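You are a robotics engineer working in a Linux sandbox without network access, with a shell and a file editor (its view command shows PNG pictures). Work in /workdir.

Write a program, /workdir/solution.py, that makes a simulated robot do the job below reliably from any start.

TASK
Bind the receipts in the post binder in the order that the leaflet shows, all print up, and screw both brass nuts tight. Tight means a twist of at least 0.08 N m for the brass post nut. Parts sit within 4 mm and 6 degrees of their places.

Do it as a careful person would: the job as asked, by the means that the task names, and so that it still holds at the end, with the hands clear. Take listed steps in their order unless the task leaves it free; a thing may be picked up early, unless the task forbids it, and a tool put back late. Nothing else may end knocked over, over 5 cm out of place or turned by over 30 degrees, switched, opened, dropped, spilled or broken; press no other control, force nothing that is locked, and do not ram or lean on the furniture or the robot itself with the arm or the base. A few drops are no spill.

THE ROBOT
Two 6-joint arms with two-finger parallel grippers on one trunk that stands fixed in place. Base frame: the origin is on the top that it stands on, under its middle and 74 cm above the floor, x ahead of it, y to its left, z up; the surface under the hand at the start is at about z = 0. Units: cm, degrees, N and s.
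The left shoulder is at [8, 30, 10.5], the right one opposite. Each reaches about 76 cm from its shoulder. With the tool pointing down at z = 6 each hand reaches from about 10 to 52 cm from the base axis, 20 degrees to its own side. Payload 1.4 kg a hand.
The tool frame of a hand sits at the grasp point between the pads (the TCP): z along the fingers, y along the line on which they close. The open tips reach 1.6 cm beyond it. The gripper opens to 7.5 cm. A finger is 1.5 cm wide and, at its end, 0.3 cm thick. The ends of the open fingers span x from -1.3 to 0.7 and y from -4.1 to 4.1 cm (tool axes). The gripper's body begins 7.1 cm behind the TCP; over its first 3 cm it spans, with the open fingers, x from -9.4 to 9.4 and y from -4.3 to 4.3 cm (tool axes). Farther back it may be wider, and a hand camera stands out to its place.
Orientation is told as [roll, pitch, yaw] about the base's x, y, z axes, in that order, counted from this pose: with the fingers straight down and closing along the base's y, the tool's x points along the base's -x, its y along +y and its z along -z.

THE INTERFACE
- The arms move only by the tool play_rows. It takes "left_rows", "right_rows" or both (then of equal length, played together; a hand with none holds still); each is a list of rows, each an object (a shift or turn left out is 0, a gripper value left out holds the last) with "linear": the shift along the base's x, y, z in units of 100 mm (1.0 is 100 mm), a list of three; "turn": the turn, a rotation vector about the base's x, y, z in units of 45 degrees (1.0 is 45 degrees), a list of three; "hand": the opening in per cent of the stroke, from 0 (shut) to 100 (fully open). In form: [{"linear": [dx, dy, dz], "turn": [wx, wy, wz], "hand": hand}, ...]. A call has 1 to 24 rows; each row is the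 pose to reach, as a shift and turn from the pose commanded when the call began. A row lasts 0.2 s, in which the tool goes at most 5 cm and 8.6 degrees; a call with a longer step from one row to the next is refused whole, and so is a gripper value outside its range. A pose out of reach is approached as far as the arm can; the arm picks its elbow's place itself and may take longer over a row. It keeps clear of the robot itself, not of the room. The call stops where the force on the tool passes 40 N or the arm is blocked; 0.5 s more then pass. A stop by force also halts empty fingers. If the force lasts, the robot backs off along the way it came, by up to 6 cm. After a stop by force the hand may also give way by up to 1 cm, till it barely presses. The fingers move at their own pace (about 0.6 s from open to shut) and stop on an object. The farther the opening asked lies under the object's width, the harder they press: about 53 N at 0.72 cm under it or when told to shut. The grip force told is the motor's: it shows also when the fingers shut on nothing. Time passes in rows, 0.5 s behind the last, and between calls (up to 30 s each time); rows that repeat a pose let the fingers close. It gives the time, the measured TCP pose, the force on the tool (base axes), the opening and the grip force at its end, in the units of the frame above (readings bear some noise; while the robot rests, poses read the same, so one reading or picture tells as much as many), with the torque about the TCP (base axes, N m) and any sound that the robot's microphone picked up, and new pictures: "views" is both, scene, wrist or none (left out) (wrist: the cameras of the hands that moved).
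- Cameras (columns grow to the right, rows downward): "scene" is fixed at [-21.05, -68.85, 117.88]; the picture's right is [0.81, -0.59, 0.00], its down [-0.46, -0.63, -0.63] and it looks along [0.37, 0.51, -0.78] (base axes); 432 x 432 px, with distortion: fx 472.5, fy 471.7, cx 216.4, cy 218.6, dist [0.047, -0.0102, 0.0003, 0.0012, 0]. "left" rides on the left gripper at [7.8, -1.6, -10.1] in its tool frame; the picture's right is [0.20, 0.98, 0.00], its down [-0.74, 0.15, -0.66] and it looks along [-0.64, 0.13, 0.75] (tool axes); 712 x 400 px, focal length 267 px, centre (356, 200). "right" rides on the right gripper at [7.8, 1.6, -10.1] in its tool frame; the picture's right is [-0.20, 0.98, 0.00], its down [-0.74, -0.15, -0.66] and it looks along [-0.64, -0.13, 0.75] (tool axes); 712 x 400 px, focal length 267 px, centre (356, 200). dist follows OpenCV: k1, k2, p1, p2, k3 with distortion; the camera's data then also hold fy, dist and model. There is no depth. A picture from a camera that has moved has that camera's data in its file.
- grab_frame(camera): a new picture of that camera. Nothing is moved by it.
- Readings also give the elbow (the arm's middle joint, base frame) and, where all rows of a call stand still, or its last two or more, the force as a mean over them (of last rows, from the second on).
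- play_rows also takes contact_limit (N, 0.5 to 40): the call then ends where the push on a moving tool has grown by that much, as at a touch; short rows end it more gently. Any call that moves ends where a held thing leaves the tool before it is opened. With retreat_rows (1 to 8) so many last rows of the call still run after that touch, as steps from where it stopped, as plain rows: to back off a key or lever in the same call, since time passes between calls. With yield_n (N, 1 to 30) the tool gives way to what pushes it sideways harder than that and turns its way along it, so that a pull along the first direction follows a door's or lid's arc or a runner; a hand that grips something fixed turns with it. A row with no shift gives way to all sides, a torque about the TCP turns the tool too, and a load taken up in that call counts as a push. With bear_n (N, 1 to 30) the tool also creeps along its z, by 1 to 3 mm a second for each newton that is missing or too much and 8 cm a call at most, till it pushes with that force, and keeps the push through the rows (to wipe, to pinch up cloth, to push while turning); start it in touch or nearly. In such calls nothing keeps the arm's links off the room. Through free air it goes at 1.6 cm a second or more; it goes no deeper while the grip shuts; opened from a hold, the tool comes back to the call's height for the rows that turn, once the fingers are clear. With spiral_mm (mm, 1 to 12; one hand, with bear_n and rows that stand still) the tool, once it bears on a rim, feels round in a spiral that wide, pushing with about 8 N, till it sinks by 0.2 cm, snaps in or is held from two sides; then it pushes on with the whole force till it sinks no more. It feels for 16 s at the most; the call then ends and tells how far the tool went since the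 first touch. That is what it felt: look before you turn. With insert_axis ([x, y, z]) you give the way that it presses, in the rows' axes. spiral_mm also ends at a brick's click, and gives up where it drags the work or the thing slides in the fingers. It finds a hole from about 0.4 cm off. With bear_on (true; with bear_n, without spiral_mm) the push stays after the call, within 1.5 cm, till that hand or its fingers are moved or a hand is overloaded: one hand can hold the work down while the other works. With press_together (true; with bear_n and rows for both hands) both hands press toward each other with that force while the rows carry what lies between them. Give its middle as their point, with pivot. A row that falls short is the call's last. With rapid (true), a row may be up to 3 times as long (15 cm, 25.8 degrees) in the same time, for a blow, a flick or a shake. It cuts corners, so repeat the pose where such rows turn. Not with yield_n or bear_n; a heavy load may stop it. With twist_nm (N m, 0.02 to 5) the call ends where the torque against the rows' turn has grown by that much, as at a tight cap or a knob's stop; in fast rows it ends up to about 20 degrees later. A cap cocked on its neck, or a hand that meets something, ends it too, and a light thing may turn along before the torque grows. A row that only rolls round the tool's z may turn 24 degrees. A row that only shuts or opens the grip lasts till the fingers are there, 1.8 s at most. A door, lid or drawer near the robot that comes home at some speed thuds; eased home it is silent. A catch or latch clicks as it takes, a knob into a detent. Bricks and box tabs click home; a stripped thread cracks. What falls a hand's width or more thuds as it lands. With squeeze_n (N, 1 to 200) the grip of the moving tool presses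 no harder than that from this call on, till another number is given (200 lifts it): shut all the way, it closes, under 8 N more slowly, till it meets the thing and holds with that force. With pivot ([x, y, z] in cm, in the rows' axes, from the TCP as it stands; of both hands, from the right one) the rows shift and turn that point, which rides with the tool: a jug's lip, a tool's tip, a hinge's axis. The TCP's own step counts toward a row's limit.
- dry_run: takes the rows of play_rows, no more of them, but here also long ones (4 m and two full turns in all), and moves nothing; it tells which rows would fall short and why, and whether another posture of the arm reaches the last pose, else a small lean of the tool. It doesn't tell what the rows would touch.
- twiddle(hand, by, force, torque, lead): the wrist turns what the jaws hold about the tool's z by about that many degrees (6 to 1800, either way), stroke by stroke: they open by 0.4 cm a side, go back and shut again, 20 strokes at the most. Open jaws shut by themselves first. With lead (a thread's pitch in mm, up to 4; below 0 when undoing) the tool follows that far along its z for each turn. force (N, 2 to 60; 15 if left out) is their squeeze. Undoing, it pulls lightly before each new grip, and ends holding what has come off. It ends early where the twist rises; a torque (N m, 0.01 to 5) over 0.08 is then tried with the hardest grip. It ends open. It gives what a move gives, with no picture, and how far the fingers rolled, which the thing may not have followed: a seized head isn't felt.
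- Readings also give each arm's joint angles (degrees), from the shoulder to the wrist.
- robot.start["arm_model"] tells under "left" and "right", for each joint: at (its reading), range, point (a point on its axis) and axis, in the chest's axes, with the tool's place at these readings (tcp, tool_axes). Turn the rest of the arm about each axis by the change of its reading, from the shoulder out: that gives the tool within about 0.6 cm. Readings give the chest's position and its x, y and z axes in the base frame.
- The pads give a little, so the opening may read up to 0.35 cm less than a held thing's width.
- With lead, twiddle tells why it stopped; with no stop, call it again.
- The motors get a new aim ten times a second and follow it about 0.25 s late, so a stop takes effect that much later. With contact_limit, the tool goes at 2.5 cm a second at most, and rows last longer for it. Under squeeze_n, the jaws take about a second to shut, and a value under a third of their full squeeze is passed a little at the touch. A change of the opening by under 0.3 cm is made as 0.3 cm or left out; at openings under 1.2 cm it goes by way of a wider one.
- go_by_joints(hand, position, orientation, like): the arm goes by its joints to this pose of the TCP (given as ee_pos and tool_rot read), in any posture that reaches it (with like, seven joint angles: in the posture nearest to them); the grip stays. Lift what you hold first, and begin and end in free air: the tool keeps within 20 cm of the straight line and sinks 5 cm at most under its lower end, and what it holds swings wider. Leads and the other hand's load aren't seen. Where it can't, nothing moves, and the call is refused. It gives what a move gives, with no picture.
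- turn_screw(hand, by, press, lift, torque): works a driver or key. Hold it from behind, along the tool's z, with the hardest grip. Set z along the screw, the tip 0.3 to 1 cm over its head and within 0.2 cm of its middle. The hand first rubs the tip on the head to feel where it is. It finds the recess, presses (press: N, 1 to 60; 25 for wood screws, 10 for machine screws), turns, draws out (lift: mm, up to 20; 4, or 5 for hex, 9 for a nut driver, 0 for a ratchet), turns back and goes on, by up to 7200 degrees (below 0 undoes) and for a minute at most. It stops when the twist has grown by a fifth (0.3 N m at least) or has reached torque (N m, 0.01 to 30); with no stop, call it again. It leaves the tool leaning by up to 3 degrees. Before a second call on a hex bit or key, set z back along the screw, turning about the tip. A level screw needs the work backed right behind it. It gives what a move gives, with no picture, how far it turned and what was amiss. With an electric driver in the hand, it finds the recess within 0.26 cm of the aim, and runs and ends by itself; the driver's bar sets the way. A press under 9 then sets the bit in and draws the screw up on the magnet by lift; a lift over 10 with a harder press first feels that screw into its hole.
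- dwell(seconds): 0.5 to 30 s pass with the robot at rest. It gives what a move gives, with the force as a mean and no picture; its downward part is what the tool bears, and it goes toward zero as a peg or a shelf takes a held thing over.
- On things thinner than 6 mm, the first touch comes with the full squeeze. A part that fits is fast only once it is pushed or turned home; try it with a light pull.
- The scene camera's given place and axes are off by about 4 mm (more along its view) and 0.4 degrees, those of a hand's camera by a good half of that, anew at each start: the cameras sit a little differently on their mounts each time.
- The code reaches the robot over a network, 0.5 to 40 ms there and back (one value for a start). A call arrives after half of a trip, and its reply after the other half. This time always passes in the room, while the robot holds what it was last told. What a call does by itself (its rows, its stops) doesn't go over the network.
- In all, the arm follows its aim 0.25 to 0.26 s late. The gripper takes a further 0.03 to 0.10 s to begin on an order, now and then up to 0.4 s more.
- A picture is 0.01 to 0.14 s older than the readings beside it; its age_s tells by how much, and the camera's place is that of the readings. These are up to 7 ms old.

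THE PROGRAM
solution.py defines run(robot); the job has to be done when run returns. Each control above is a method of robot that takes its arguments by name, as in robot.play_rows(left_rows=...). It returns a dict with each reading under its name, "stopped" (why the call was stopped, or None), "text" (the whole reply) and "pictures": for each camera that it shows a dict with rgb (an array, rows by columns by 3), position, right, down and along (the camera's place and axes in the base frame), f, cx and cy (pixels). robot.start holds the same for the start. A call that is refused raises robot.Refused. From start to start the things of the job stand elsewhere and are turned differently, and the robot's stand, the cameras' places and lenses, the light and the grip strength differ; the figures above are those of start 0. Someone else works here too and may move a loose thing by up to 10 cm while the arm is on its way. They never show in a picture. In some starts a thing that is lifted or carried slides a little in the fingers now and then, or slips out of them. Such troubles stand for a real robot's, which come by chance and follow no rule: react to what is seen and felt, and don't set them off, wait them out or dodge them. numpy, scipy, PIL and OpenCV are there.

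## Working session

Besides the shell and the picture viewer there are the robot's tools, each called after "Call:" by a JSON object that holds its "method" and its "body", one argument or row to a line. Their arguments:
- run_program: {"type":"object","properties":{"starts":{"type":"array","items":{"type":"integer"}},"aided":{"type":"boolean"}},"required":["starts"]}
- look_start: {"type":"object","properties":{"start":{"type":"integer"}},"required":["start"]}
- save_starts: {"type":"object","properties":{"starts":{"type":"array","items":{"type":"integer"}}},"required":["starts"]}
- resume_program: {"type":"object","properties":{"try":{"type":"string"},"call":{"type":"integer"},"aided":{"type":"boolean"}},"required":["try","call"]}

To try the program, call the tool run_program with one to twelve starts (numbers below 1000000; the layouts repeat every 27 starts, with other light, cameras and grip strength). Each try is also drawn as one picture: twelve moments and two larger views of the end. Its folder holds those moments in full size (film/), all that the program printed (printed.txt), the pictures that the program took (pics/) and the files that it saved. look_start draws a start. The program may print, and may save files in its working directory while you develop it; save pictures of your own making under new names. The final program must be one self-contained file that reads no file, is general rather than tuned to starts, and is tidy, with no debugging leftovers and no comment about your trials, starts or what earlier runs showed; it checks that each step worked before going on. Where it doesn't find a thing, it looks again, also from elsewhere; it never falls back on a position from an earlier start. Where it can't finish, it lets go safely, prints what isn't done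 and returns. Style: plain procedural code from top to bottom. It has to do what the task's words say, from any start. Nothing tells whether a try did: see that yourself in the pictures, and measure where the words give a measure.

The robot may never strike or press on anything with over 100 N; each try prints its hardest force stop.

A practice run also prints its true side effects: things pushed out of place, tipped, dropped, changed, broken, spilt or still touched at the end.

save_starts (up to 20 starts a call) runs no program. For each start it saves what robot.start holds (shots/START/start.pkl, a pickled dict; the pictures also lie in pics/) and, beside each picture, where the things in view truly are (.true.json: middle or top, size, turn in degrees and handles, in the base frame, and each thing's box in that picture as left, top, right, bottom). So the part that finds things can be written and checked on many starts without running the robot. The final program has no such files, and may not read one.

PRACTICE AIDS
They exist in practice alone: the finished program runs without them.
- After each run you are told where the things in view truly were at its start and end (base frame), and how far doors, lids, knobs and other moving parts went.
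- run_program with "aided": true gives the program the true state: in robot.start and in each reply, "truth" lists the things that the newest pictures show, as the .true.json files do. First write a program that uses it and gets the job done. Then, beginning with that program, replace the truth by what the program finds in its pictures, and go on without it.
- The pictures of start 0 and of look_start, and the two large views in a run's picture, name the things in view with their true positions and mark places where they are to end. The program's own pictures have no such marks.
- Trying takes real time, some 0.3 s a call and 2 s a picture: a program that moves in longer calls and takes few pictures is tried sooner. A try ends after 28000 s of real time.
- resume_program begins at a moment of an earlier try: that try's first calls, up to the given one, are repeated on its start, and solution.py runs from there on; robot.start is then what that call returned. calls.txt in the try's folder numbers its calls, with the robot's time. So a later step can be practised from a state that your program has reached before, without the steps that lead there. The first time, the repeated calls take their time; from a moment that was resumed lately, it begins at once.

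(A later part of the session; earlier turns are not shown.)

```bash
cd /workdir && cat src/e_task.py
```

```text
# ---------------------------------------------------------------- picking up and laying down

def over(hand, tool, height):
    """The pose so far above this one, leaning if it has to."""
    pose = leaned(hand, shift(z=height) @ tool)
    if pose is None:
        raise Trouble("a pose is out of reach")
    return pose


def ahead_of(hand, pose):
    """The pose a little higher from which the approach to this one begins."""
    return forward(hand, reach(hand, pose) - RUN_UP * [0, 1, 0.5, 0, 0, 0] + arms[hand]["offset"])


def locate(hand, name):
    """Looks at a thing from well above, and notes its pose."""
    seen = find_again(look_at(hand, things[name][:3, 3]), name, 14)
    if seen is None:
        lose(name, things[name])
        raise Trouble("it is not where it was")
    things[name] = seen


def close_in(hand, name, grip):
    """Goes over a thing and looks until its pose is known from near by.  Gives the tool's pose on it."""
    for _ in range(5):
        cost, pose = easiest(hand, name, things[name], grip, least=1)
        if cost == np.inf:
            raise Trouble("another grip is needed")
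        above = over(hand, pose @ grip, 4.5)
        travel(hand, ahead_of(hand, above), opening_for(name))
        approach(hand, reach(hand, above), learn=0.7)
        seen = find_again(look(hand), name, 8)
        note("close", name, seen, things[name])
        if seen is None:
            locate(hand, name)
            travel(hand, ahead_of(hand, above), opening_for(name))
        things[name] = seen = min(alike(name, things[name] if seen is None else seen), key=lambda one: abs(wrap(yaw_of(one) - yaw_of(pose))))
        if np.linalg.norm((seen - pose)[:3, 3]) < 1.3 and strain(hand, name, seen[None], grip, least=1)[0] < np.inf:
            return seen @ grip
    raise Trouble("its place is not clear")


def has_hold(hand, name):
    """Whether the fingers press, and are as far apart as they are on this thing."""
    width = shape_of(name)["size"][1]
    return width - 0.5 < arms[hand]["width"] < width * 1.15 + 0.1 and arms[hand]["squeeze"] > 5


def pick(hand, name, grip):
    """Takes a thing with this grip and lifts it a little."""
    arm = arms[hand]
    room["trying"] = (name, hand, grip)
    tool = close_in(hand, name, grip)
    pose = tool @ inverse(grip)
    held_off = max(shape_of(name)["depth"] - pose[2, 3], 0)  # by the table, at a thin thing that lies on it
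    bias = arm["bias"]
    for _ in range(3):
        approach(hand, reach(hand, tool), learn=0 if held_off else 0.4)
        too_high = (tool_pose(hand) - tool)[2, 3] - held_off
        if -0.19 - held_off < too_high < 0.1:
            break
    if too_high > (0.7 if name in NUTS else 0.4):
        note("gripped", name, tool, hand)
        arm["bias"] = bias
        raise Trouble("the fingers do not get down beside it")
    set_fingers(hand, 0)
    note("gripped", name, tool, hand)
    if not has_hold(hand, name):
        raise Trouble("the fingers missed it")
    arm["holds"], arm["grasped"], arm["took at"] = name, inverse(tool_pose(hand)) @ pose, tool_pose(hand)
    room["moved"].add(name)
    lose(name, pose)
    slide(hand, over(hand, tool, 4.5))
    see_held(hand, look(hand))


def check_hold(hand):
    if not has_hold(hand, arms[hand]["holds"]):
        raise Trouble("it slipped out of the fingers")


def see_held(hand, view):
    """Measures how the held thing sits in the fingers, where it may have slid.  False if the picture does not tell."""
    arm = arms[hand]
    check_hold(hand)
    name, expected, fits = arm["holds"], tool_pose(hand) @ arm["grasped"], []
    spread = [0.3, 0.3, 0.3, 2, 2, 0.1] if name in NUTS else [1, 0.3, 0.35, 2, 4, 3]
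    for slid in (0, -0.3, 0.3) if name in NUTS else (0, -0.9, 0.9, -1.8, 1.8):
        fits.append(fit(view, shape_of(name), expected @ shift(x=slid), spread))
        if fits[-1]["agree"] > 0.9:
            break
    found = max(fits, key=lambda one: one["agree"])
    if name == "strip":
        holes = find_rounds(view, found["pose"], shape_of(name)["holes"], [(0, 0.33)], 2.0)
        found = fit(view, shape_of(name), expected, spread, (4,), holes) if len(holes) == 2 else found
    note("held", name, found, expected)
    if found["agree"] >= 0.6:
        arm["grasped"] = inverse(tool_pose(hand)) @ found["pose"]
    return found["agree"] >= 0.6


def fingertip_depth(hand):
    """How far the fingertips reach below the bottom of what they hold, if they do."""
    arm = arms[hand]
    tips = carry(inverse(arm["grasped"]), [(-0.95, 0, FINGER_END), (0.55, 0, FINGER_END)])
    return max(-tips[:, 2].min() - shape_of(arm["holds"])["size"][2], 0)


def lay_down(hand, tool):
    """Takes the tool to a pose at which what it holds lies on the table or on a rest, and lets go."""
    arm = arms[hand]
    name, above = arm["holds"], over(hand, tool, 4.5)
    travel(hand, above)
    check_hold(hand)
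    approach(hand, reach(hand, tool), learn=0)
    set_fingers(hand, opening_for(name))
    pose = tool @ arm["grasped"]
    arm["holds"], things[name] = None, levelled(pose, min(lying_heights(kind_of(name)), key=lambda top: abs(top + 0.3 - pose[2, 3])))
    slide(hand, above)


def relay(name, hand, grip, spot):
    """Moves a thing to a spot from which it is easier to take, if a look at that spot shows it to be bare."""
    view, points = look_at(hand, spot[:3, 3]), carry(spot, footprint(name))
    take_stock(view)
    for other in [other for other in things if other != "board" and gap_to(points, things[other], other) < 4]:
        seen = find_again(view, other, 3)
        things[other] = things[other] if seen is None else seen
    clutter = clutter_at(view, name, spot)
    note("relay", name, hand, grip, spot, len(clutter))
    if len(clutter) > 8:
        room["clutter"] += list(clutter[::8])
        return
    pick(hand, name, grip)
    room["clutter"].append(spot[:3, 3])
    lay_down(hand, shift(z=fingertip_depth(hand)) @ spot @ inverse(arms[hand]["grasped"]))
    room["clutter"].clear()


def draw_in(name):
    """Draws a thing that lies too far off for any grip nearer, with the shut fingers behind it."""
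    hand = nearest_hand(things[name][:3, 3])
    locate(hand, name)
    pose, (length, width, _) = things[name], shape_of(name)["size"]
    away = np.sign(pose[:2, 1] @ (pose[:2, 3] - shoulder_of(hand)))
    way, hooks = shift(*pose[:3, 1] * away * -10), []
    for along, lean in itertools.product(np.linspace(-0.38, 0.38, 5) * length, range(0, 44, 2)):
        behind = carry(pose, [along, away * (width / 2 + 2.4), 0])
        hook = facing(hand, *bearing_of(hand, behind), 0.75 * np.sin(np.radians(lean)), lean) @ shift(-FINGER_MIDDLE, 0, -FINGER_END)
        body = carry(hook, np.vstack([FINGERS * [1, 0.2, 1], PALM]))
        if leeway(joints_for(hand, shift(z=2) @ hook)) > 1 and is_clear(body, floor=-3) and carry(hook, WRIST_MOTOR)[0] < SILL:
            hooks.append((lean + 2 * abs(along) + 10 * max(4 - leaflet_gap(body), 0), hook))
    if not hooks:
        raise Trouble("it is out of reach")
    hook = min(hooks, key=lambda choice: choice[0])[1]
    note("draw in", name, hook, way)
    travel(hand, over(hand, hook, 4), opening=0)
    lose(name, way @ pose)
    slide(hand, shift(z=-0.2) @ hook, step=0.8)
    slide(hand, way @ shift(z=-0.2) @ hook, step=0.7)
    slide(hand, shift(*pose[:3, 1] * away * 2) @ way @ shift(z=4) @ hook)


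# ---------------------------------------------------------------- the binder

HOVER = 0.6  # the gap between a thing and the studs before it is dipped onto them
STUD_MIDDLES = POSTS + [0, 0, POST_TOP - BOARD_TOP - 0.4]
STUD_RINGS = [(-0.45, 0.25), (0.3, 0.25), (0.4, 0.17)]  # a stud's radius at heights above its middle
CAPTURE = 0.055  # about how far off a hole may be and still go down its post
DRIFT = 0.07  # how far a dip takes the tool towards the shoulder
GIVE = 0.07  # how far the tool seems to sink in a dip that ends on a stud's tip
ERRORS = np.array(list(itertools.product(np.arange(-0.45, 0.46, 0.03), repeat=2)))


def behind(view, shape, pose):
    """The view without the part that a thing at this pose hides."""
    length, width, height = shape["size"]
    corners = [(x * (length / 2 + 0.3), y * (width / 2 + 0.3), z) for x in (-1, 1) for y in (-1, 1) for z in (0.2, -height)]
    border = cv2.convexHull(np.int32(np.clip(pixels(view, carry(pose, corners)), -999, 1999)))
    return dict(view, clear=cv2.fillConvexPoly(view["clear"].copy(), border, 0))


def see_top(view, guess, names):
    """The binder's pose and the studs that show, if the picture shows the topmost sheet of these things on the posts; else None."""
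    sheets = [name for name in names if kind_of(name) not in METAL_KINDS]
    top = sheets[-1] if sheets else "board"
    shape, height = shape_of(top), sum(shape_of(name)["size"][2] for name in sheets)
    expected, spread = levelled(guess, BOARD_TOP + height), [1, 1, 0.6, 2, 2, 5]
    for rough in [expected] + candidates(view, shape, expected[2, 3], expected[:3, 3], 13, 2):
        if abs(wrap(yaw_of(rough) - yaw_of(guess))) > 90:
            rough = turned_round(shape, rough)
        open_view = behind(view, SHAPES["strip"], rough @ shift(0, 1.7, 0.5)) if "strip" in names else view
        found = fit_closely(open_view, shape, rough, spread, (0, -0.35, 0.35))
        bare = [middle for middle, nut in zip(STUD_MIDDLES, NUTS) if nut not in names]
        studs = find_rounds(view, found["pose"] @ shift(z=-height), bare, STUD_RINGS, 0.7 if sheets else 1.3)
        for _ in range(0 if sheets else 2):
            found = fit(view, shape, rough, spread, anchors=studs)
            studs = find_rounds(view, found["pose"], bare, STUD_RINGS, 1.0)
        note("top", top, found, expected)
        if not may_show_colour(open_view, shape, found["pose"]):
            continue
        if found["agree"] < 0.7 or found["seen"] < 0.3 or "bundle" in top and not may_be(view, found, top):
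            continue
        if learn_offsets(view, found, BOARD_TOP + height):
            return levelled(found["pose"], found["pose"][2, 3] - height), studs
    return None, []


def see_binder(view, guess, names):
    """The binder's exact pose, if the picture shows it with these things on the posts; else None."""
    binder, studs = see_top(view, guess, names)
    if binder is None or len(studs) < (0 if "strip" in names else 1 if names else 2):
        return None
    if studs:
        middles, seen = map(np.array, zip(*studs))
        step = solve(lambda trial: 2 * (pixels(view, carry(binder @ nudge(trial), middles)) - seen).ravel(), np.zeros(6),
                     [0.2, 0.2, 0.1, 0.01, 0.01, 1.0 if len(studs) == 2 else 0.2], scale=5)[0]
        note("studs", "", (seen - pixels(view, carry(binder, middles))).ravel(), step[[0, 1, 2, 5]])
        binder = binder @ nudge(step)
    if "strip" in names:
        newest = names[-1] in NUTS and names[-1] not in tight
        return binder if shows_strip(view, binder) and (not newest or shows_nut(view, binder, names[-1])) else None
    return binder


def shows_strip(view, binder):
    """Whether the picture shows the strip on the posts: lying on the cover, or caught on the posts' shoulders."""
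    seated = binder @ shift(0, 1.7, sum(shape_of(name)["size"][2] for name in STACK))
    fits = [fit(view, dict(SHAPES["strip"], holes=[]), seated @ shift(z=z), [0.1, 0.1, 0.1, 1, 2, 1], (3,)) for z in (0, 0.8)]
    note("top", "strip", max(fits, key=lambda one: one["agree"]), seated)
    return max(found["agree"] for found in fits) > 0.4


def shows_nut(view, binder, name):
    """Whether the picture shows a nut on its post, at any height."""
    post = binder @ shift(*POSTS[NUTS.index(name)])
    heights = np.linspace(stack_height() + 1.3, seat_of(name)[2, 3] + 0.4, 4)
    fits = [fit(view, SHAPES["nut"], post @ shift(z=z), [0.15, 0.15, 0.3, 1, 1, 0.1], (4,)) for z in heights]
    note("top", name, max(fits, key=lambda one: one["agree"]), post)
    return max(found["agree"] for found in fits) > 0.55


def keep_station(hand, binder):
    """Notes the binder's pose together with the arm's corrections, which hold best round there."""
    arm = arms[hand]
    arm["binder"] = things["board"] = binder
    arm["station"] = {key: arm[key] for key in ("offset", "doubt", "seen_at", "bias")}


def find_binder(hand, names):
    """The binder's rough pose, sought from well above and from several sides; None unless it bears just these things."""
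    for aside in (0, -8, 8):
        view = look_at(hand, things["board"][:3, 3] + [0, aside, 0], BOARD_TOP + stack_height())
        arms[hand]["doubt"] = arms[hand]["doubt"] + np.eye(6) * 0.3 ** 2
        binder = see_top(view, things["board"], names)[0]
        if binder is not None:
            return binder
    return None


def measure_binder(hand, tool, opening, names):
    """Measures the binder with the empty hand at this pose in the binder's frame.  False unless it bears just these things."""
    arm = arms[hand]
    make_way_for(hand)
    arm.update(arm.get("station", {}))
    binder = arm["binder"] if "binder" in arm and apart(arm["binder"], things["board"]) < 3.5 else None
    for _ in range(4):
        binder = find_binder(hand, names) if binder is None else binder
        if binder is None:
            if not names:
                lose("board", things["board"])
            return False
        pose = over(hand, binder @ tool, 0)
        travel(hand, ahead_of(hand, pose), opening)
        approach(hand, reach(hand, pose))
        seen = see_binder(look(hand), binder, names)
        if seen is not None:
            keep_station(hand, seen)
            if np.linalg.norm((seen - binder)[:3, 3]) < 1.0:
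                return True
        binder = seen
    return False


def sunk_below(hand, pose):
    """How far below this pose the held thing is."""
    return (pose - tool_pose(hand) @ arms[hand]["grasped"])[2, 3]


def nearness(offset, spread):
    return np.exp(-((ERRORS - offset) ** 2).sum(axis=1) / (2 * spread ** 2))


def dip_onto_studs(hand, touching, belief):
    """Aims the held thing where it is likeliest to go onto the studs, and dips it.  Gives how far off it was aimed.

    The belief tells for each of the ERRORS how likely it is that the thing has to be aimed that far off."""
    arm = arms[hand]
    holes = np.zeros((1, 3)) if arm["holds"] in NUTS else shape_of(arm["holds"])["holes"]
    chances = np.array([belief @ nearness(error, CAPTURE) for error in ERRORS])
    q = reach(hand, shift(*ERRORS[chances.argmax()]) @ touching @ inverse(arm["grasped"]))
    for _ in range(4):
        approach(hand, q - shoulder_turn(hand, q, HOVER), learn=0.4)
        gap = -sunk_below(hand, touching)
        landing = forward(hand, arm["q"] + arm["offset"] + shoulder_turn(hand, arm["q"], gap)) @ arm["grasped"]
        offset = (carry(landing, holes) - carry(touching, holes))[:, :2].mean(axis=0)
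        if gap > 0.2 and belief @ nearness(offset, CAPTURE) > 0.55 * chances.max():
            break
    check_hold(hand)
    dip(hand, gap + (1.2 if arm["holds"] in NUTS else 1.0))
    note("dip", arm["holds"], offset, arm["aim off"], gap, sunk_below(hand, touching), hand)
    return offset


def lift_off_studs(hand, touching):
    for _ in range(3):
        if sunk_below(hand, touching) > -0.9:
            dip(hand, -sunk_below(hand, touching) - 1.8)


def press_past_shoulders(hand, touching):
    """Presses a thing that is on the studs harder and harder, until it slips over the shoulders of the posts."""
    name, first = arms[hand]["holds"], sunk_below(hand, touching)
    for depth in (1.2, 2.3):
        dip(hand, depth)
        note("press", name, depth, sunk_below(hand, touching))
        if sunk_below(hand, touching) - first > min(0.8, rise_to_tips(name) - 1.0):
            return True
    return name == "strip"


def shows_studs(hand):
    """Whether the studs show above the held thing's holes."""
    arm, view = arms[hand], look(hand)
    see_held(hand, view)
    studs = carry(tool_pose(hand) @ arm["grasped"], shape_of(arm["holds"])["holes"])
    studs[:, 2] = carry(arm["binder"], STUD_MIDDLES)[:, 2]
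    return len(find_rounds(view, np.eye(4), studs, STUD_RINGS, 0.7, least=0.28)) > 0


def thread_sheet(hand, touching):
    """Gets the held thing's holes over the posts, trying about until it sinks."""
    arm = arms[hand]
    spread = 0.09 if arm["holds"] == "strip" else 0.06
    belief = nearness(arm["aim off"], spread) + 0.03 * nearness(arm["aim off"], 0.18)
    for number in range(10):
        if not see_held(hand, look(hand)) and (number == 0 or arm["holds"] != "strip"):
            raise Trouble("it is not to be seen in the fingers")
        offset = dip_onto_studs(hand, touching, belief)
        on_studs = sunk_below(hand, touching) > 0.55
        if on_studs and press_past_shoulders(hand, touching):
            if not shows_studs(hand):
                raise Trouble("it went down beside the posts")
            arm["aim off"] = 0.65 * arm["aim off"] + 0.35 * offset
            return
        belief = belief * (1 - 0.75 * nearness(offset, CAPTURE)) * (1 if on_studs else 1 - 0.8 * nearness(offset, 0.12))
        lift_off_studs(hand, touching)
    raise Trouble("the holes do not find the studs")


def thread_nut(hand, touching):
    """Feels for the stud's tip with the rim of the held nut's hub, and then tries about until the nut sinks below that to the thread.

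    The touch also tells how far the nut is from the camera, which the picture leaves in doubt."""
    arm = arms[hand]
    if not see_held(hand, look(hand)):
        raise Trouble("it is not to be seen in the fingers")
    belief, felt = nearness(arm["aim off"] + 0.3 * tool_pose(hand)[:2, 1], 0.09), False
    for _ in range(12):
        offset = dip_onto_studs(hand, touching, belief)
        below_tip = sunk_below(hand, touching) - GIVE
        if below_tip > 0.75:
            raise Trouble("it does not meet the stud")
        if felt and below_tip > 0.23:
            return
        if felt and below_tip > -0.2:
            belief = belief * (1 - 0.85 * nearness(offset, 0.09))
        else:
            sight = (arm["grasped"] - arm["mount"])[:3, 3]
            arm["grasped"] = shift(*sight * below_tip / (tool_pose(hand)[2, :3] @ sight)) @ arm["grasped"]
            belief, felt = nearness(arm["aim off"], 0.09) + 0.1 * nearness(arm["aim off"], 0.2), True
        lift_off_studs(hand, touching)
    raise Trouble("it does not find the stud")


def thread(hand, seat):
    """Carries the held thing to the binder and gets it onto the studs."""
    arm = arms[hand]
    arm.update(arm["station"])
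    touching = arm["binder"] @ seat @ shift(z=rise_to_tips(arm["holds"]))
    arm.setdefault("aim off", DRIFT * turn(z=bearing_of(hand, touching[:3, 3])[0])[:2, 0])
    travel(hand, over(hand, touching @ inverse(arm["grasped"]), HOVER + 1.7))
    (thread_nut if arm["holds"] in NUTS else thread_sheet)(hand, touching)


def lower(hand, seat):
    """Carries the held thing down the posts, lets go and rises again."""
    arm = arms[hand]
    name, depth = arm["holds"], fingertip_depth(hand)
    tool = arm["binder"] @ seat @ shift(z=depth + 0.2 if depth > 0 else -0.1) @ inverse(arm["grasped"])
    depth_of_posts = -carry(inverse(tool) @ arm["binder"], POSTS + [0, 0, POST_TOP - BOARD_TOP])[:, 2].min()
    if name not in NUTS:
        slide(hand, shift(z=max(depth_of_posts - 6.5, 0)) @ tool, step=0.8)
    note("lowered", name, tool)
    set_fingers(hand, opening_for(name))
    arm["holds"] = None
    lose(name, arm["binder"])
    slide(hand, over(hand, tool, rise_to_tips(name) + HOVER + 0.8))


def press_down(hand, name):
    """Pushes a thing that may have stuck on the posts down to its seat, with the shut fingers between them."""
    grip = grip_on(name, 90, 0) @ shift(z=-shape_of(name)["depth"])
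    poses = arms[hand]["binder"] @ shift(0, 1.7, seat_of(name)[2, 3]) @ np.array([turn(), turn(z=180)])
    tool = max(poses @ grip, key=lambda pose: leeway(joints_for(hand, pose)))
    above = over(hand, tool, rise_to_tips(name) + 1.5)
    travel(hand, above, opening=0)
    slide(hand, over(hand, tool, 0), step=0.6)
    dip(hand, 2.3)
    note("pressed down", name, hand, tool)
    slide(hand, above)


def viewpoint_for(name, grip, seat):
    return seat @ shift(z=rise_to_tips(name) + HOVER + 0.8) @ grip


def is_seated(name, hand, grip, seat):
    """Whether a thing that was let go at the binder is in its place there.  If it is not, it is pushed down once."""
    if measure_binder(hand, viewpoint_for(name, grip, seat), opening_for(name), bound + [name]):
        return True
    if name in NUTS or room.pop("let go", None) != name:
        return False
    press_down(hand, name)
    return is_seated(name, hand, grip, seat)


def bind(name):
    """Takes a thing one step towards its place on the posts."""
    seek("board")
    grips = grips_for_binder(name)
    if not grips:
        raise Trouble("the binder is out of reach")
    if name not in things and name in room["moved"] and np.linalg.norm(likely_place(name) - things["board"][:2, 3]) < 7:
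        room["trying"] = (name, *grips[0][1:3])
        if is_seated(name, *grips[0][1:]):
            bound.append(name)
            return
    seek(name)
    cost, hand, grip, seat = plan_binding(name, grips)
    plan = plan_relay(name, grips) if cost > grips[0][0] + RELAY + 9 else (np.inf,)
    if plan[0] < cost:
        relay(name, *plan[1:])
    elif cost == np.inf:
        draw_in(name)
    else:
        note("plan", name, hand, grip, seat)
        room["trying"] = (name, hand, grip)
        if not measure_binder(hand, viewpoint_for(name, grip, seat), opening_for(name), bound):
            raise Trouble("the binder is not to be seen")
        pick(hand, name, grip)
        thread(hand, seat)
        lower(hand, seat)
        room["let go"] = name
        binder = see_binder(look(hand), arms[hand]["binder"], bound + [name])
        if binder is not None:
            keep_station(hand, binder)
            bound.append(name)


# ---------------------------------------------------------------- the nuts

PITCH = 0.08
# The squeeze in N and the twist in N m with which a nut is run down, and with which it is tightened.
# The second twist is well above what counts as tight, and less than it takes to turn the binder.
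RUNNING, TIGHTENING = (20, 0.08), (27, 0.12)
THREAD_TURNS = 4.5  # a nut that resists sooner than this is not at its seat


def plan_strokes(name):
    """The hand and the grip that turn a nut furthest at a stroke, and the nut's yaws through that stroke."""
    yaws, plans = np.arange(360, -360, -6), []
    for hand, lean in itertools.product(SIDE, (0, 16, 32)):
        centre, grip = (arms[hand].get("binder", things["board"]) @ seat_of(name))[:3, 3], grip_on(name, 0, lean)
        costs = strain(hand, name, np.array([lying(*centre, yaw) for yaw in yaws]), grip, lifts=(-0.5, 2), at_binder=True, least=4)
        for run in np.split(np.arange(len(yaws)), np.flatnonzero(np.isinf(costs))):
            if len(run) > 5:
                plans.append((costs[run[1:]].mean() - len(run) + lean + setbacks(name, hand, grip) / 3, hand, grip, yaws[run[1:]]))
    if not plans:
        raise Trouble("it is out of reach")
    return min(plans, key=lambda plan: plan[0])[1:]


def centre_on_nut(hand, grip, centre, yaw):
    """Brings the open fingers round a nut on its post, by looking at it.  Gives the middle of its top."""
    approach(hand, reach(hand, lying(*centre, yaw) @ grip), learn=0.4)
    found = fit(look(hand), SHAPES["nut"], shift(*centre), [0.4, 0.4, 0.3, 1, 1, 0.1], (8, 5))
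    note("top", "first nut", found, shift(*centre))
    if found["agree"] < 0.5:
        raise Trouble("it is not to be seen on its post")
    tool = lying(*found["pose"][:3, 3], yaw) @ grip
    for _ in range(3):
        if np.abs(tool_pose(hand) - tool)[:3, 3].max() > 0.2:
            approach(hand, reach(hand, tool), learn=0.4)
    return found["pose"][:3, 3]


def tighten(name):
    """Screws a nut down stroke by stroke, until it has several times stood firm against short and slow strokes."""
    hand, grip, yaws = plan_strokes(name)
    arm, room["trying"] = arms[hand], (name, hand, grip)
    seat = seat_of(name) @ turn(z=np.median(yaws) - yaw_of(things["board"]))
    if not measure_binder(hand, viewpoint_for(name, grip, seat), opening_for(name), bound):
        if measure_binder(hand, viewpoint_for(name, grip, seat), opening_for(name), bound[:-1]):
            bound.pop()
        raise Trouble("it is not to be seen on its post")
    centre = (arm["binder"] @ seat_of(name))[:3, 3]
    travel(hand, lying(*centre, yaws[0]) @ shift(z=2) @ grip, 5.0)
    stops, resisted = 0, False
    for _ in range(3000 // (6 * len(yaws)) + 18):
        squeeze, twist = TIGHTENING if resisted else RUNNING
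        centre = centre_on_nut(hand, grip, centre, yaws[0])
        set_fingers(hand, 0, squeeze)
        if not has_hold(hand, name):
            raise Trouble("the fingers missed it")
        turned = -np.arange(2.5, 31, 2.5) if resisted else yaws[1:] - yaws[0]
        stroke = [reach(hand, lying(*centre, yaws[0] + angle) @ shift(z=PITCH * angle / 360) @ grip) for angle in turned]
        follow(hand, stroke, twist_nm=twist)
        reached = np.abs(np.array(stroke) - arm["q"]).sum(axis=1).argmin()
        room["turns"][name] -= turned[reached] / 360
        stops = stops + 1 if "torque" in arm["stopped by"] else stops if resisted else 0
        resisted = "torque" in arm["stopped by"]
        note("stroke", name, hand, stops, centre, stroke)
        set_fingers(hand, 5.0)
        if stops >= (4 if room["turns"][name] > THREAD_TURNS else 8):
            tight.append(name)
            return slide(hand, over(hand, tool_pose(hand), 3.5))
        follow(hand, [reach(hand, lying(*centre, yaws[0] + angle) @ shift(z=0.3) @ grip) for angle in turned[reached::-1]])
    raise Trouble("it does not get tight")


# ---------------------------------------------------------------- the job

def recover():
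    """After trouble: lifts the hands clear, and puts what a hand still holds back where it took it."""
    room["failed"].append(room.pop("trying", (None,) * 3))
    for hand, arm in arms.items():
        name = arm["holds"]
        if name is not None and not has_hold(hand, name):
            lose(name, tool_pose(hand))
            arm["holds"] = name = None
        if name is None and arm["width"] > 0.5:
            set_fingers(hand, min(arm["width"] + 1.7, 7.5))
        if leeway(arm["q"]) < 2:
            follow(hand, [np.clip(arm["q"], LIMITS[:, 0] + 4, LIMITS[:, 1] - 4)])
        at_posts = not is_clear(carry(tool_pose(hand), BODY) - [0, 0, 1], floor=-3)
        slide(hand, over(hand, tool_pose(hand), max((12 if at_posts else 7) - tool_pose(hand)[2, 3], 0)))
        if name is not None:
            lay_down(hand, shift(z=0.1) @ arm["took at"])


def prepare(robot):
    start_arms(robot)
    room.update({"moved": set(), "rests": {}, "clutter": [], "lost at": {}, "hints": [], "failed": [], "vain searches": [],
                 "turns": dict.fromkeys(NUTS, 0.0)})
    for hand in SIDE:
        learn_mount(hand, robot.start["pictures"][hand])
        take_stock(make_view(hand, robot.start["pictures"][hand]))


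def stand_ready():
    for hand in SIDE:
        slide(hand, leaned(hand, shift(z=3) @ tool_pose(hand)))
        travel(hand, forward(hand, raised(hand, arms[hand]["q"], CRUISE + 1, 19) + arms[hand]["offset"]))


def attempt(step, *arguments):
    """Takes a step.  If it goes wrong, says so and brings the hands back into order."""
    try:
        step(*arguments)
        room.pop("trying", None)
    except (Trouble, room["robot"].Refused) as trouble:
        print(*arguments, "-", trouble)
        note("TROUBLE", *arguments[:1] or [""], str(trouble))
        for _ in range(3):
            try:
                return recover()
            except (Trouble, room["robot"].Refused) as further:
                print("while clearing up -", further)
                note("TROUBLE", "recover", str(further))


def withdraw():
    """Takes both hands well clear of the binder."""
    for hand in SIDE:
        make_way_for(other_than(hand))


def run(robot):
    prepare(robot)
    attempt(stand_ready)
    attempt(survey, ["board"])
    attempt(survey, missing(), 16)
    for name in STACK + NUTS:
        for _ in range(12):
            if name not in (tight if name in NUTS else bound) and max(map(room["vain searches"].count, ("board", name))) < 3:
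                note("checkpoint", name)
                attempt(tighten if name in bound else bind, name)
        if name not in bound:
            break
    attempt(withdraw)
    undone = [name + " is not on the posts" for name in STACK + NUTS if name not in bound]
    undone += [name + " is not tight" for name in NUTS if name in bound and name not in tight]
    print("Not done: " + "; ".join(undone) if undone else "The receipts are bound and both nuts are tight.")
```

```bash
cd /workdir && cat src/a_core.py src/c_find.py
```

```text
"""Binds the receipts in the post binder.  Units: cm, degrees, N.  Poses are 4 x 4 matrices."""
import itertools

import cv2
import numpy as np
from scipy.spatial.transform import Rotation

# ---------------------------------------------------------------- the robot

SIDE = {"left": 1, "right": -1}
DOWN = np.diag([-1.0, 1.0, -1.0, 1.0])
LIMITS = np.array([[-148, 173], [-88, 118], [2, 175], [-88, 88], [2, 178], [-118, 118]], float)
LAG = np.array([0.3, 1.0, 1.0, 0.8, 0.85, 0.9])  # how far friction keeps a joint behind its command
SLACK = np.array([0.25, 0.08, 0.08, 0.15, 0.3, 0.2])  # play between a motor and its link
RUN_UP = np.array([1.0, 1.5, 2.0, -2.1, 2.5, 2.0])  # joint steps that together lower the tool about straight
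FINGER_END = 1.6
FINGER_MIDDLE = -0.2

arms = {}
room = {}


class Trouble(Exception):
    """A step did not work."""


# ---------------------------------------------------------------- geometry

def shift(x=0.0, y=0.0, z=0.0):
    pose = np.eye(4)
    pose[:3, 3] = x, y, z
    return pose


def turn(x=0.0, y=0.0, z=0.0):
    pose = np.eye(4)
    pose[:3, :3] = cv2.Rodrigues(np.radians([x, y, z]))[0]
    return pose


def nudge(step):
    return shift(*step[:3]) @ turn(*step[3:])


def turn_of(pose):
    return Rotation.from_matrix(pose[:3, :3]).as_rotvec(degrees=True)


def yaw_of(pose):
    return np.degrees(np.arctan2(pose[1, 0], pose[0, 0]))


def wrap(angle):
    return (angle + 180) % 360 - 180


def inverse(pose):
    return np.linalg.inv(pose)


def carry(pose, points):
    return np.asarray(points) @ pose[:3, :3].T + pose[:3, 3]


def carry_each(poses, points):
    return np.asarray(points) @ poses[..., :3, :3].swapaxes(-1, -2) + poses[..., None, :3, 3]


def apart(first, second):
    """How far two poses are from each other, seen from above."""
    return np.linalg.norm((first - second)[..., :2, 3], axis=-1)


def lying(x, y, z, yaw):
    return shift(x, y, z) @ turn(z=yaw)


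def levelled(pose, z):
    return lying(pose[0, 3], pose[1, 3], z, yaw_of(pose))


def slopes(function, at, step=1e-3):
    """The value of a vector function and its Jacobian."""
    value = function(at)
    return value, np.stack([(function(at + step * unit) - value) / step for unit in np.eye(len(at))], axis=-1)


# ---------------------------------------------------------------- kinematics

def links(hand, q):
    """The frames of the elbow, the wrist's pitch joint and the tool."""
    side = SIDE[hand]
    elbow = shift(6, 30 * side, 10.5) @ turn(z=-side * q[0]) @ shift(x=2) @ turn(y=q[1]) @ shift(z=26.4)
    wrist = elbow @ turn(y=q[2]) @ shift(-6, 0, 24.5) @ turn(y=q[3])
    tool = wrist @ shift(z=7.4) @ turn(x=-side * (q[4] - 90)) @ turn(z=-side * q[5]) @ shift(4.4, 0, 16.63)
    return elbow, wrist, tool


def forward(hand, q):
    return links(hand, q)[2]


def backward(hand, pose):
    """The joint angles for a tool pose, or for each of many.  Where the arm is too short, the elbow's is far past its end."""
    side = SIDE[hand]
    x, y, z = (pose[..., :3, :] @ [-4.4, 0, -16.63, 1] - [6, 30 * side, 10.5]).T
    ahead, left, up = (pose[..., row, :3].T for row in range(3))
    swing = np.arctan2(y, x)
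    radial, across = ahead * np.cos(swing) + left * np.sin(swing), left * np.cos(swing) - ahead * np.sin(swing)
    sideways, pitch = np.arcsin(np.clip(-across[2], -1, 1)), np.arctan2(radial[2], up[2]) % (2 * np.pi)
    out, rise = np.hypot(x, y) - 2 - 7.4 * np.sin(pitch), z - 7.4 * np.cos(pitch)
    upper, lower = 26.4, np.hypot(6, 24.5)
    cosine = (out ** 2 + rise ** 2 - upper ** 2 - lower ** 2) / (2 * upper * lower)
    bend = np.arccos(np.clip(cosine, -1, 1)) - (cosine > 1)
    shoulder = np.arctan2(out, rise) - np.arctan2(lower * np.sin(bend), upper + lower * cosine)
    elbow = bend + np.arctan2(6, 24.5)
    sine, cosine = np.sin(pitch), np.cos(pitch)
    roll = np.arctan2(across[0] * np.cos(sideways) + (radial[0] * sine + up[0] * cosine) * np.sin(sideways), radial[0] * cosine - up[0] * sine)
    return np.degrees([-side * swing, shoulder, elbow, pitch - shoulder - elbow, np.pi / 2 - side * sideways, -side * roll]).T


def tool_pose(hand):
    """Where the tool truly is: its readings with the offsets that the pictures have shown."""
    return forward(hand, arms[hand]["q"] + arms[hand]["offset"])


def joints_for(hand, pose):
    """The joint readings at which the tool is truly at this pose."""
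    return backward(hand, pose) - arms[hand]["offset"]


def leeway(q):
    """How many degrees the joints are from their ends, and the elbow from being straight."""
    return np.minimum(np.minimum(q - LIMITS[:, 0], LIMITS[:, 1] - q).min(axis=-1), (q[..., 2] - 22) / 3)


# ---------------------------------------------------------------- moving

def read_pose(reply, hand):
    pose = shift(*reply[hand + "_ee_pos"])
    pose[:3, :3] = Rotation.from_euler("xyz", reply[hand + "_tool_rot"], degrees=True).as_matrix()
    return pose @ DOWN


def take_readings(reply):
    for hand, arm in arms.items():
        arm["q"] = backward(hand, read_pose(reply, hand))
        arm["width"], arm["squeeze"] = reply[hand + "_gripper_width"], reply[hand + "_grasp_force"]


def start_arms(robot):
    room["robot"] = robot
    for hand, side in SIDE.items():
        mount = shift(7.81, -1.61 * side, -10.09)
        mount[:3, :3] = [[0.2030 * side, -0.7386, -0.6428], [0.9792, 0.1531 * side, 0.1332 * side], [0, -0.6565, 0.7543]]
        arms[hand] = dict(aim=read_pose(robot.start, hand), bias=np.zeros(6), offset=np.zeros(6),
                          doubt=np.eye(6) * 2.0 ** 2, mount=mount, cast=np.zeros(2), holds=None)
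    take_readings(robot.start)
    for arm in arms.values():
        arm["seen_at"] = arm["q"]


def play(hand, commands, opening=None, again=True, **options):
    """Sends the joint commands as rows; once more if a force from before stops the very first.  False if they were cut short."""
    arm = arms[hand]
    aims = [arm["aim"]]
    for command in commands:
        first, last = aims[-1], forward(hand, np.clip(command, LIMITS[:, 0] + 0.7, LIMITS[:, 1] - 0.7))
        way, rotation = last[:3, 3] - first[:3, 3], turn_of(last @ inverse(first))
        count = int(max(np.linalg.norm(way) / 4.9, np.linalg.norm(rotation) / 8.4)) + 1
        for part in np.arange(1, count + 1) / count:
            aims.append(turn(*rotation * part) @ first)
            aims[-1][:3, 3] = first[:3, 3] + way * part
    for begin in range(1, len(aims), 24):
        rows = []
        for aim in aims[begin:begin + 24]:
            rows.append({"linear": ((aim - arm["aim"])[:3, 3] / 10).tolist(),
                         "turn": (turn_of(aim @ inverse(arm["aim"])) / 45).tolist()})
            if opening is not None:
                rows[-1]["hand"] = float(np.clip(opening / 7.5 * 100, 0, 100))
        reply = room["robot"].play_rows(**{hand + "_rows": rows}, **options)
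        take_readings(reply)
        arm["aim"], arm["stopped by"] = aims[begin:begin + 24][-1], reply["stopped"] or ""
        if reply["stopped"] or "out of reach" in reply["text"]:
            arm["aim"] = read_pose(reply, hand)
            at_once = begin == 1 and "in row 1 " in arm["stopped by"] and "force" in arm["stopped by"]
            return again and at_once and play(hand, commands, opening, False, **options)
    return True


def follow(hand, path, opening=None, **options):
    """Moves through joint readings, with each joint's command ahead by what its friction takes."""
    arm = arms[hand]
    last, push, commands = arm["q"], np.zeros(6), []
    for q in path:
        moves = np.abs(q - last) > 0.12
        push, last = np.where(moves, np.sign(q - last), push), np.where(moves, q, last)
        commands.append(q + arm["bias"] + push * LAG)
    return play(hand, commands + commands[-1:], opening, **options)


def joint_line(hand, first, last):
    """Steps from one set of joint angles to another, slow at both ends."""
    a, b = forward(hand, first), forward(hand, last)
    size = max(np.linalg.norm((a - b)[:3, 3]) / 3.0, np.abs(last - first).max() / 5.5)
    count = int(size + min(size, 1.0)) + 1
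    parts = np.arange(1, count + 1) / count
    return [first + (last - first) * part for part in (parts + parts ** 2 * (3 - 2 * parts)) / 2]


def reach(hand, pose):
    q = joints_for(hand, pose)
    if leeway(q) < -2:
        raise Trouble("a pose is out of reach")
    return q


def slide(hand, pose, opening=None, step=1.5):
    """Takes the tool straight to a pose near by."""
    first = tool_pose(hand)
    way, rotation = pose[:3, 3] - first[:3, 3], turn_of(pose @ inverse(first))
    count = int(max(np.linalg.norm(way), np.linalg.norm(rotation) / 3) / step) + 1
    path = []
    for part in np.arange(1, count + 1) / count:
        between = turn(*rotation * part) @ first
        between[:3, 3] = first[:3, 3] + way * part
        path.append(reach(hand, between))
    if not follow(hand, path, opening):
        raise Trouble("a move was stopped")


def approach(hand, q, opening=None, learn=0.5):
    """Comes down on these joint readings with every joint going the same way as always, which takes up its play."""
    arm = arms[hand]
    lag = np.sign(RUN_UP) * LAG
    run_up = [q - RUN_UP - lag] * 3 + [q + lag - RUN_UP * left for left in (1, 0.65, 0.35, 0.15, 0, 0, 0)]
    if not play(hand, [command + arm["bias"] for command in run_up], opening):
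        raise Trouble("a move was stopped")
    arm["bias"] = np.clip(arm["bias"] + learn * (q - arm["q"]), -1.5, 1.5)


def shoulder_turn(hand, q, depth):
    """The turn of the shoulder alone that lowers the tool by so much."""
    unit = np.eye(6)[1]
    return unit * depth / (forward(hand, q) - forward(hand, q + unit))[2, 3]


def dip(hand, depth):
    """Lowers the tool by the shoulder alone, so that the other joints stay where friction holds them."""
    arm = arms[hand]
    change = shoulder_turn(hand, arm["q"], depth)
    change += np.sign(change) * LAG
    play(hand, [arm["q"] + arm["bias"] + change * part for part in (0.2, 0.4, 0.6, 0.8, 1, 1)])


def set_fingers(hand, opening, squeeze=200):
    play(hand, [backward(hand, arms[hand]["aim"])], opening, squeeze_n=squeeze)


# ---------------------------------------------------------------- finding things

STACK = [colour + kind for colour in ORDER for kind in (" card", " bundle")] + ["cover", "strip"]
NUTS = ["first nut", "second nut"]
METAL_KINDS = ("nut", "strip")

things = {}  # the poses of the loose things whose places are known, and of the board
bound = []  # the things that are on the posts, from the bottom up
tight = []  # the nuts that are screwed tight


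def kind_of(name):
    return name if name in SHAPES else name.split()[-1]


def shape_of(name):
    return SHAPES[kind_of(name)]


def lying_heights(kind):
    """The heights at which a thing's top may be, the likelier first."""
    height = SHAPES[kind]["size"][2]
    return [height] if kind in ("board", "bundle", "nut") else [height + REST_TOP, height]


def turned_round(shape, pose):
    return pose @ shift(x=shape["middle"]) @ turn(z=180) @ shift(x=-shape["middle"])


def marks(view, kind, pose):
    """How plainly the holes or posts that tell a thing's way round show at this pose."""
    if kind == "board":
        return post_contrast(view, pose)
    return hole_contrast(view, pose, [np.zeros(3)] if kind == "nut" else SHAPES[kind]["holes"])


def looks_right(view, kind, pose, expected):
    """Whether what a fitted outline encloses looks like a thing of this kind, and not like another of that size."""
    shape = SHAPES[kind]
    if kind in METAL_KINDS:
        hue = spot(view, view["hue"], pose, (0, 0, 0), 0.7)
        return kind == "strip" or hue is None or hue[1] < 0.1
    if kind == "board" and bears_label(view, pose) or kind == "bundle" and not expected and len(face_hues(view, shape, pose)) < 2:
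        return False
    if shape["colour"] in BLEACHING:
        tab = tab_colour(view, pose)
        if tab or expected:
            return tab in (None, shape["colour"]) and may_show_colour(view, shape, pose)
    return shows_colour(view, shape, pose)


def recognise(view, kind, guess, expected=False):
    """Fits a thing of this kind near a rough pose, or gives None.  Of a thing that is expected there, less need be in view."""
    shape = SHAPES[kind]
    painted = kind not in METAL_KINDS
    if painted and not may_show_colour(view, shape, guess):
        return None
    spread = {"nut": [1, 1, 0.2, 1, 1, 0.1], "strip": [1, 1, 0.7, 1, 3, 5]}.get(kind, [1, 1, 1, 4, 4, 5])
    found = fit(view, shape, guess, spread)
    other = turned_round(shape, found["pose"])
    if painted and marks(view, kind, other) > max(marks(view, kind, found["pose"]), 0.4):
        found = fit(view, shape, other, spread, (4,))
    plain = marks(view, kind, found["pose"])
    if found["seen"] < (0.45 if expected else 0.6) or plain < (0.25 if expected else 0.4):
        return None
    if found["agree"] < (0.65 if plain > 1 and kind != "board" else 0.78):
        return None
    return found if looks_right(view, kind, found["pose"], expected) else None


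def in_work_area(point):
    """Whether a point lies on the part of the table that belongs to this job, in front of the leaflet."""
    if "middle" not in room:
        return 0 < point[0] < LEAFLET_FOOT - 2
    aside = point[1] - room["middle"]
    return 0 < point[0] < (LEAFLET_FOOT if abs(aside) < LEAFLET_HALF - 2 else 72) and RIGHT_END < aside < LEFT_END


def is_taken(pose, name=None):
    """Whether another thing is known to lie at this pose."""
    return any(apart(pose, place) < (2.0 if other in NUTS else 3.0) for other, place in things.items() if other != name)


def name_for(view, kind, found):
    """Which of the job's things a sighting is, or None.  A pale band counts as yellow, unless the orange one is nowhere else."""
    if kind == "bundle":
        colour = band_colour(view, found["pose"])
        if colour != "pale":
            return colour and colour + " bundle"
        if is_taken(found["pose"], "yellow bundle"):
            return None
        return "orange bundle" if "orange bundle" in missing() and "orange bundle" in room["vain searches"] else "yellow bundle"
    if kind == "nut":
        return None if is_taken(found["pose"]) else next((name for name in NUTS if name in missing()), None)
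    return kind


def may_be(view, found, name):
    """Whether a bundle's band does not speak against this name."""
    colour = name.split()[0]
    return band_colour(view, found["pose"]) in (None, colour, "pale" if colour in BLEACHING else None)


def lose(name, place):
    things.pop(name, None)
    room["lost at"][name] = place[:2, 3]


def missing():
    return [name for name in ["board"] + STACK + NUTS if name not in things and name not in bound]


def enter(name, pose):
    """Notes a thing's place, and forgets the sightings that this one shows to have been mistaken."""
    if name == "board":
        room["middle"] = pose[1, 3]
        mistaken = [other for other, place in things.items() if not in_work_area(place[:3, 3]) or apart(place, pose) < 4]
    else:
        mistaken = [other for other, place in things.items() if kind_of(other) == "bundle" and name not in NUTS and apart(place, pose) < 3]
    for other in mistaken:
        del things[other]
        room["rests"].pop(other, None)
    things[name] = pose
    if pose[2, 3] > REST_TOP and name not in room["moved"]:
        room["rests"].setdefault(name, pose)


def take_stock(view):
    """Notes where those things lie that the picture shows and whose places are not known, and where one seems to lie."""
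    middle = view["pose"][:3, 3] + 22 * view["pose"][:3, 2]
    for kind in dict.fromkeys(kind_of(name) for name in missing()):
        top = lying_heights(kind)[0]
        for guess in candidates(view, SHAPES[kind], top, middle, 26, 2 if "card" in kind else 5):
            if not in_work_area(guess[:3, 3]) or "board" in things and apart(guess, things["board"]) < 4:
                continue
            found = recognise(view, kind, guess)
            if found is None:
                if kind not in METAL_KINDS and shows_colour(view, SHAPES[kind], guess):
                    room["hints"].append((kind, guess))
                continue
            name = name_for(view, kind, found)
            if name not in missing():
                continue
            if kind not in METAL_KINDS and name not in room["moved"]:
                learn_offsets(view, found, top)
            enter(name, levelled(found["pose"], top))


def find_again(view, name, radius):
    """The pose of a thing that the picture shows near where it was last seen, or None."""
    kind, last = kind_of(name), things[name]
    top = last[2, 3]
    for guess in [last] + sorted(candidates(view, SHAPES[kind], top, last[:3, 3], radius), key=lambda pose: apart(pose, last)):
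        if kind != "nut" and abs(wrap(yaw_of(guess) - yaw_of(last))) > 90:
            guess = turned_round(SHAPES[kind], guess)
        expected = apart(guess, last) < 3.5
        found = recognise(view, kind, guess, expected)
        if found is not None and kind == "nut":
            return levelled(found["pose"], top)
        if found is None or is_taken(found["pose"], name):
            continue
        if kind == "bundle" and not (may_be(view, found, name) if expected else name_for(view, kind, found) == name):
            continue
        top = min(lying_heights(kind), key=lambda height: abs(height - found["pose"][2, 3]) - 0.5 * (abs(height - top) < 0.5))
        learn_offsets(view, found, top)
        return levelled(found["pose"], found["pose"][2, 3])
    return None
```

```bash
cd /workdir && ./nt 034_start282 250 292 40 220; grep -n "^2[5-9][0-9] " runs/034_start282/calls.txt | cut -c1-160 | head -3; head -3 runs/034_start282/calls.txt | cut -c1-200
```

```text
[250] == plan yellow card right flip lean 8 along 0 [0. 0. 4.6] [-0. 0. -0.] from [18. 1.15 0.2 ] [ 0. 0. -80.]
[256] stud [-0.25 0.75] 0.6
[256] stud [-0.25 1. ] 0.59
[256] top red bundle ag 0.93 seen 0.83 d [-0.08 -0.06 -0.09] [-0.1 0.04 0.18] T[32.4, -2.0] y-90.0 t0 z[4.1, 5.0] T[32.4, -2.5] y-90.0 t0 z[0.0, 8.3]
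[256] studs [-0.31 0.75 -0.32 0.91] [-0.03 0.03 0.03 -0.04]
[259] close yellow card [-0.25 -0.91 0.04] [ 0. 0. -0.87] T[18.3, -0.1] y-81.0 t0 z[0.0, 0.2]
[261] gripped [-0.14 0.06 0.43] F [-0.6, -1.2, 6.1] T [-0.08, 0.11, 0.07] w 0.0 g 40.9
[261] TROUBLE yellow card the fingers missed it
[264] == plan yellow card left straight lean 8 along -0 [-0. 0. 4.6] [-0. 0. 0.] from [17.06 1.24 0.24] [ 0. 0. -80.87]
[270] stud [ 1.25 -1.25] 0.48
[270] stud [ 0.5 -0.5] 0.66
[270] top red bundle ag 0.93 seen 0.81 d [ 0.18 -0.04 -0.08] [-0.22 -0.12 -0.03] T[32.4, -2.0] y-90.0 t0 z[4.1, 5.0] T[32.4, -2.5] y-90.0 t0 z[0.0, 8.3]
[270] studs [ 1.45 -1.46 0.65 -0.51] [-0.09 0.03 0.01 -0.08]
[273] close yellow card None T[9.6, 4.0] y-80.0 t0 z[0.0, 0.2]
[275] TROUBLE yellow card it is not where it was
[281] == plan yellow card left straight lean 8 along -0 [0. 0. 4.6] [ 0. 0. -0.] from [9.59 5.3 1.5 ] [ 0. 0. -78.93]
[284] stud [ 1.25 -1. ] 0.43
[284] stud [ 1. -0.5] 0.63
[284] top red bundle ag 0.92 seen 0.75 d [ 0.09 -0.04 -0.06] [-0.11 -0.1 0.01] T[32.4, -2.0] y-90.0 t0 z[4.1, 5.0] T[32.4, -2.5] y-90.0 t0 z[0.0, 8.3]
[284] studs [ 1.36 -1.18 1.08 -0.49] [-0.06 0.05 -0. 0.12]
[287] close yellow card [-0.3 -0.05 -1.28] [ 0. 0. -0.13] T[9.6, 4.0] y-80.0 t0 z[0.0, 0.2]
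[290] close yellow card [-0.01 0.01 -0.02] [ 0. 0. -0.07] T[9.6, 4.0] y-80.0 t0 z[0.0, 0.2]
[291] !! play_rows None ["left hand out of reach, approached as far as the arm can: row 1 (row 1: the arm would meet the robot's body; short by 1.3 cm and 4.0 degrees)"]
[291] TROUBLE yellow card a move was stopped
250:250 501.8 s play_rows
251:251 507.2 s play_rows
252:252 508.9 s play_rows
1 8.4 s play_rows
2 10.8 s play_rows
3 12.1 s play_rows
```

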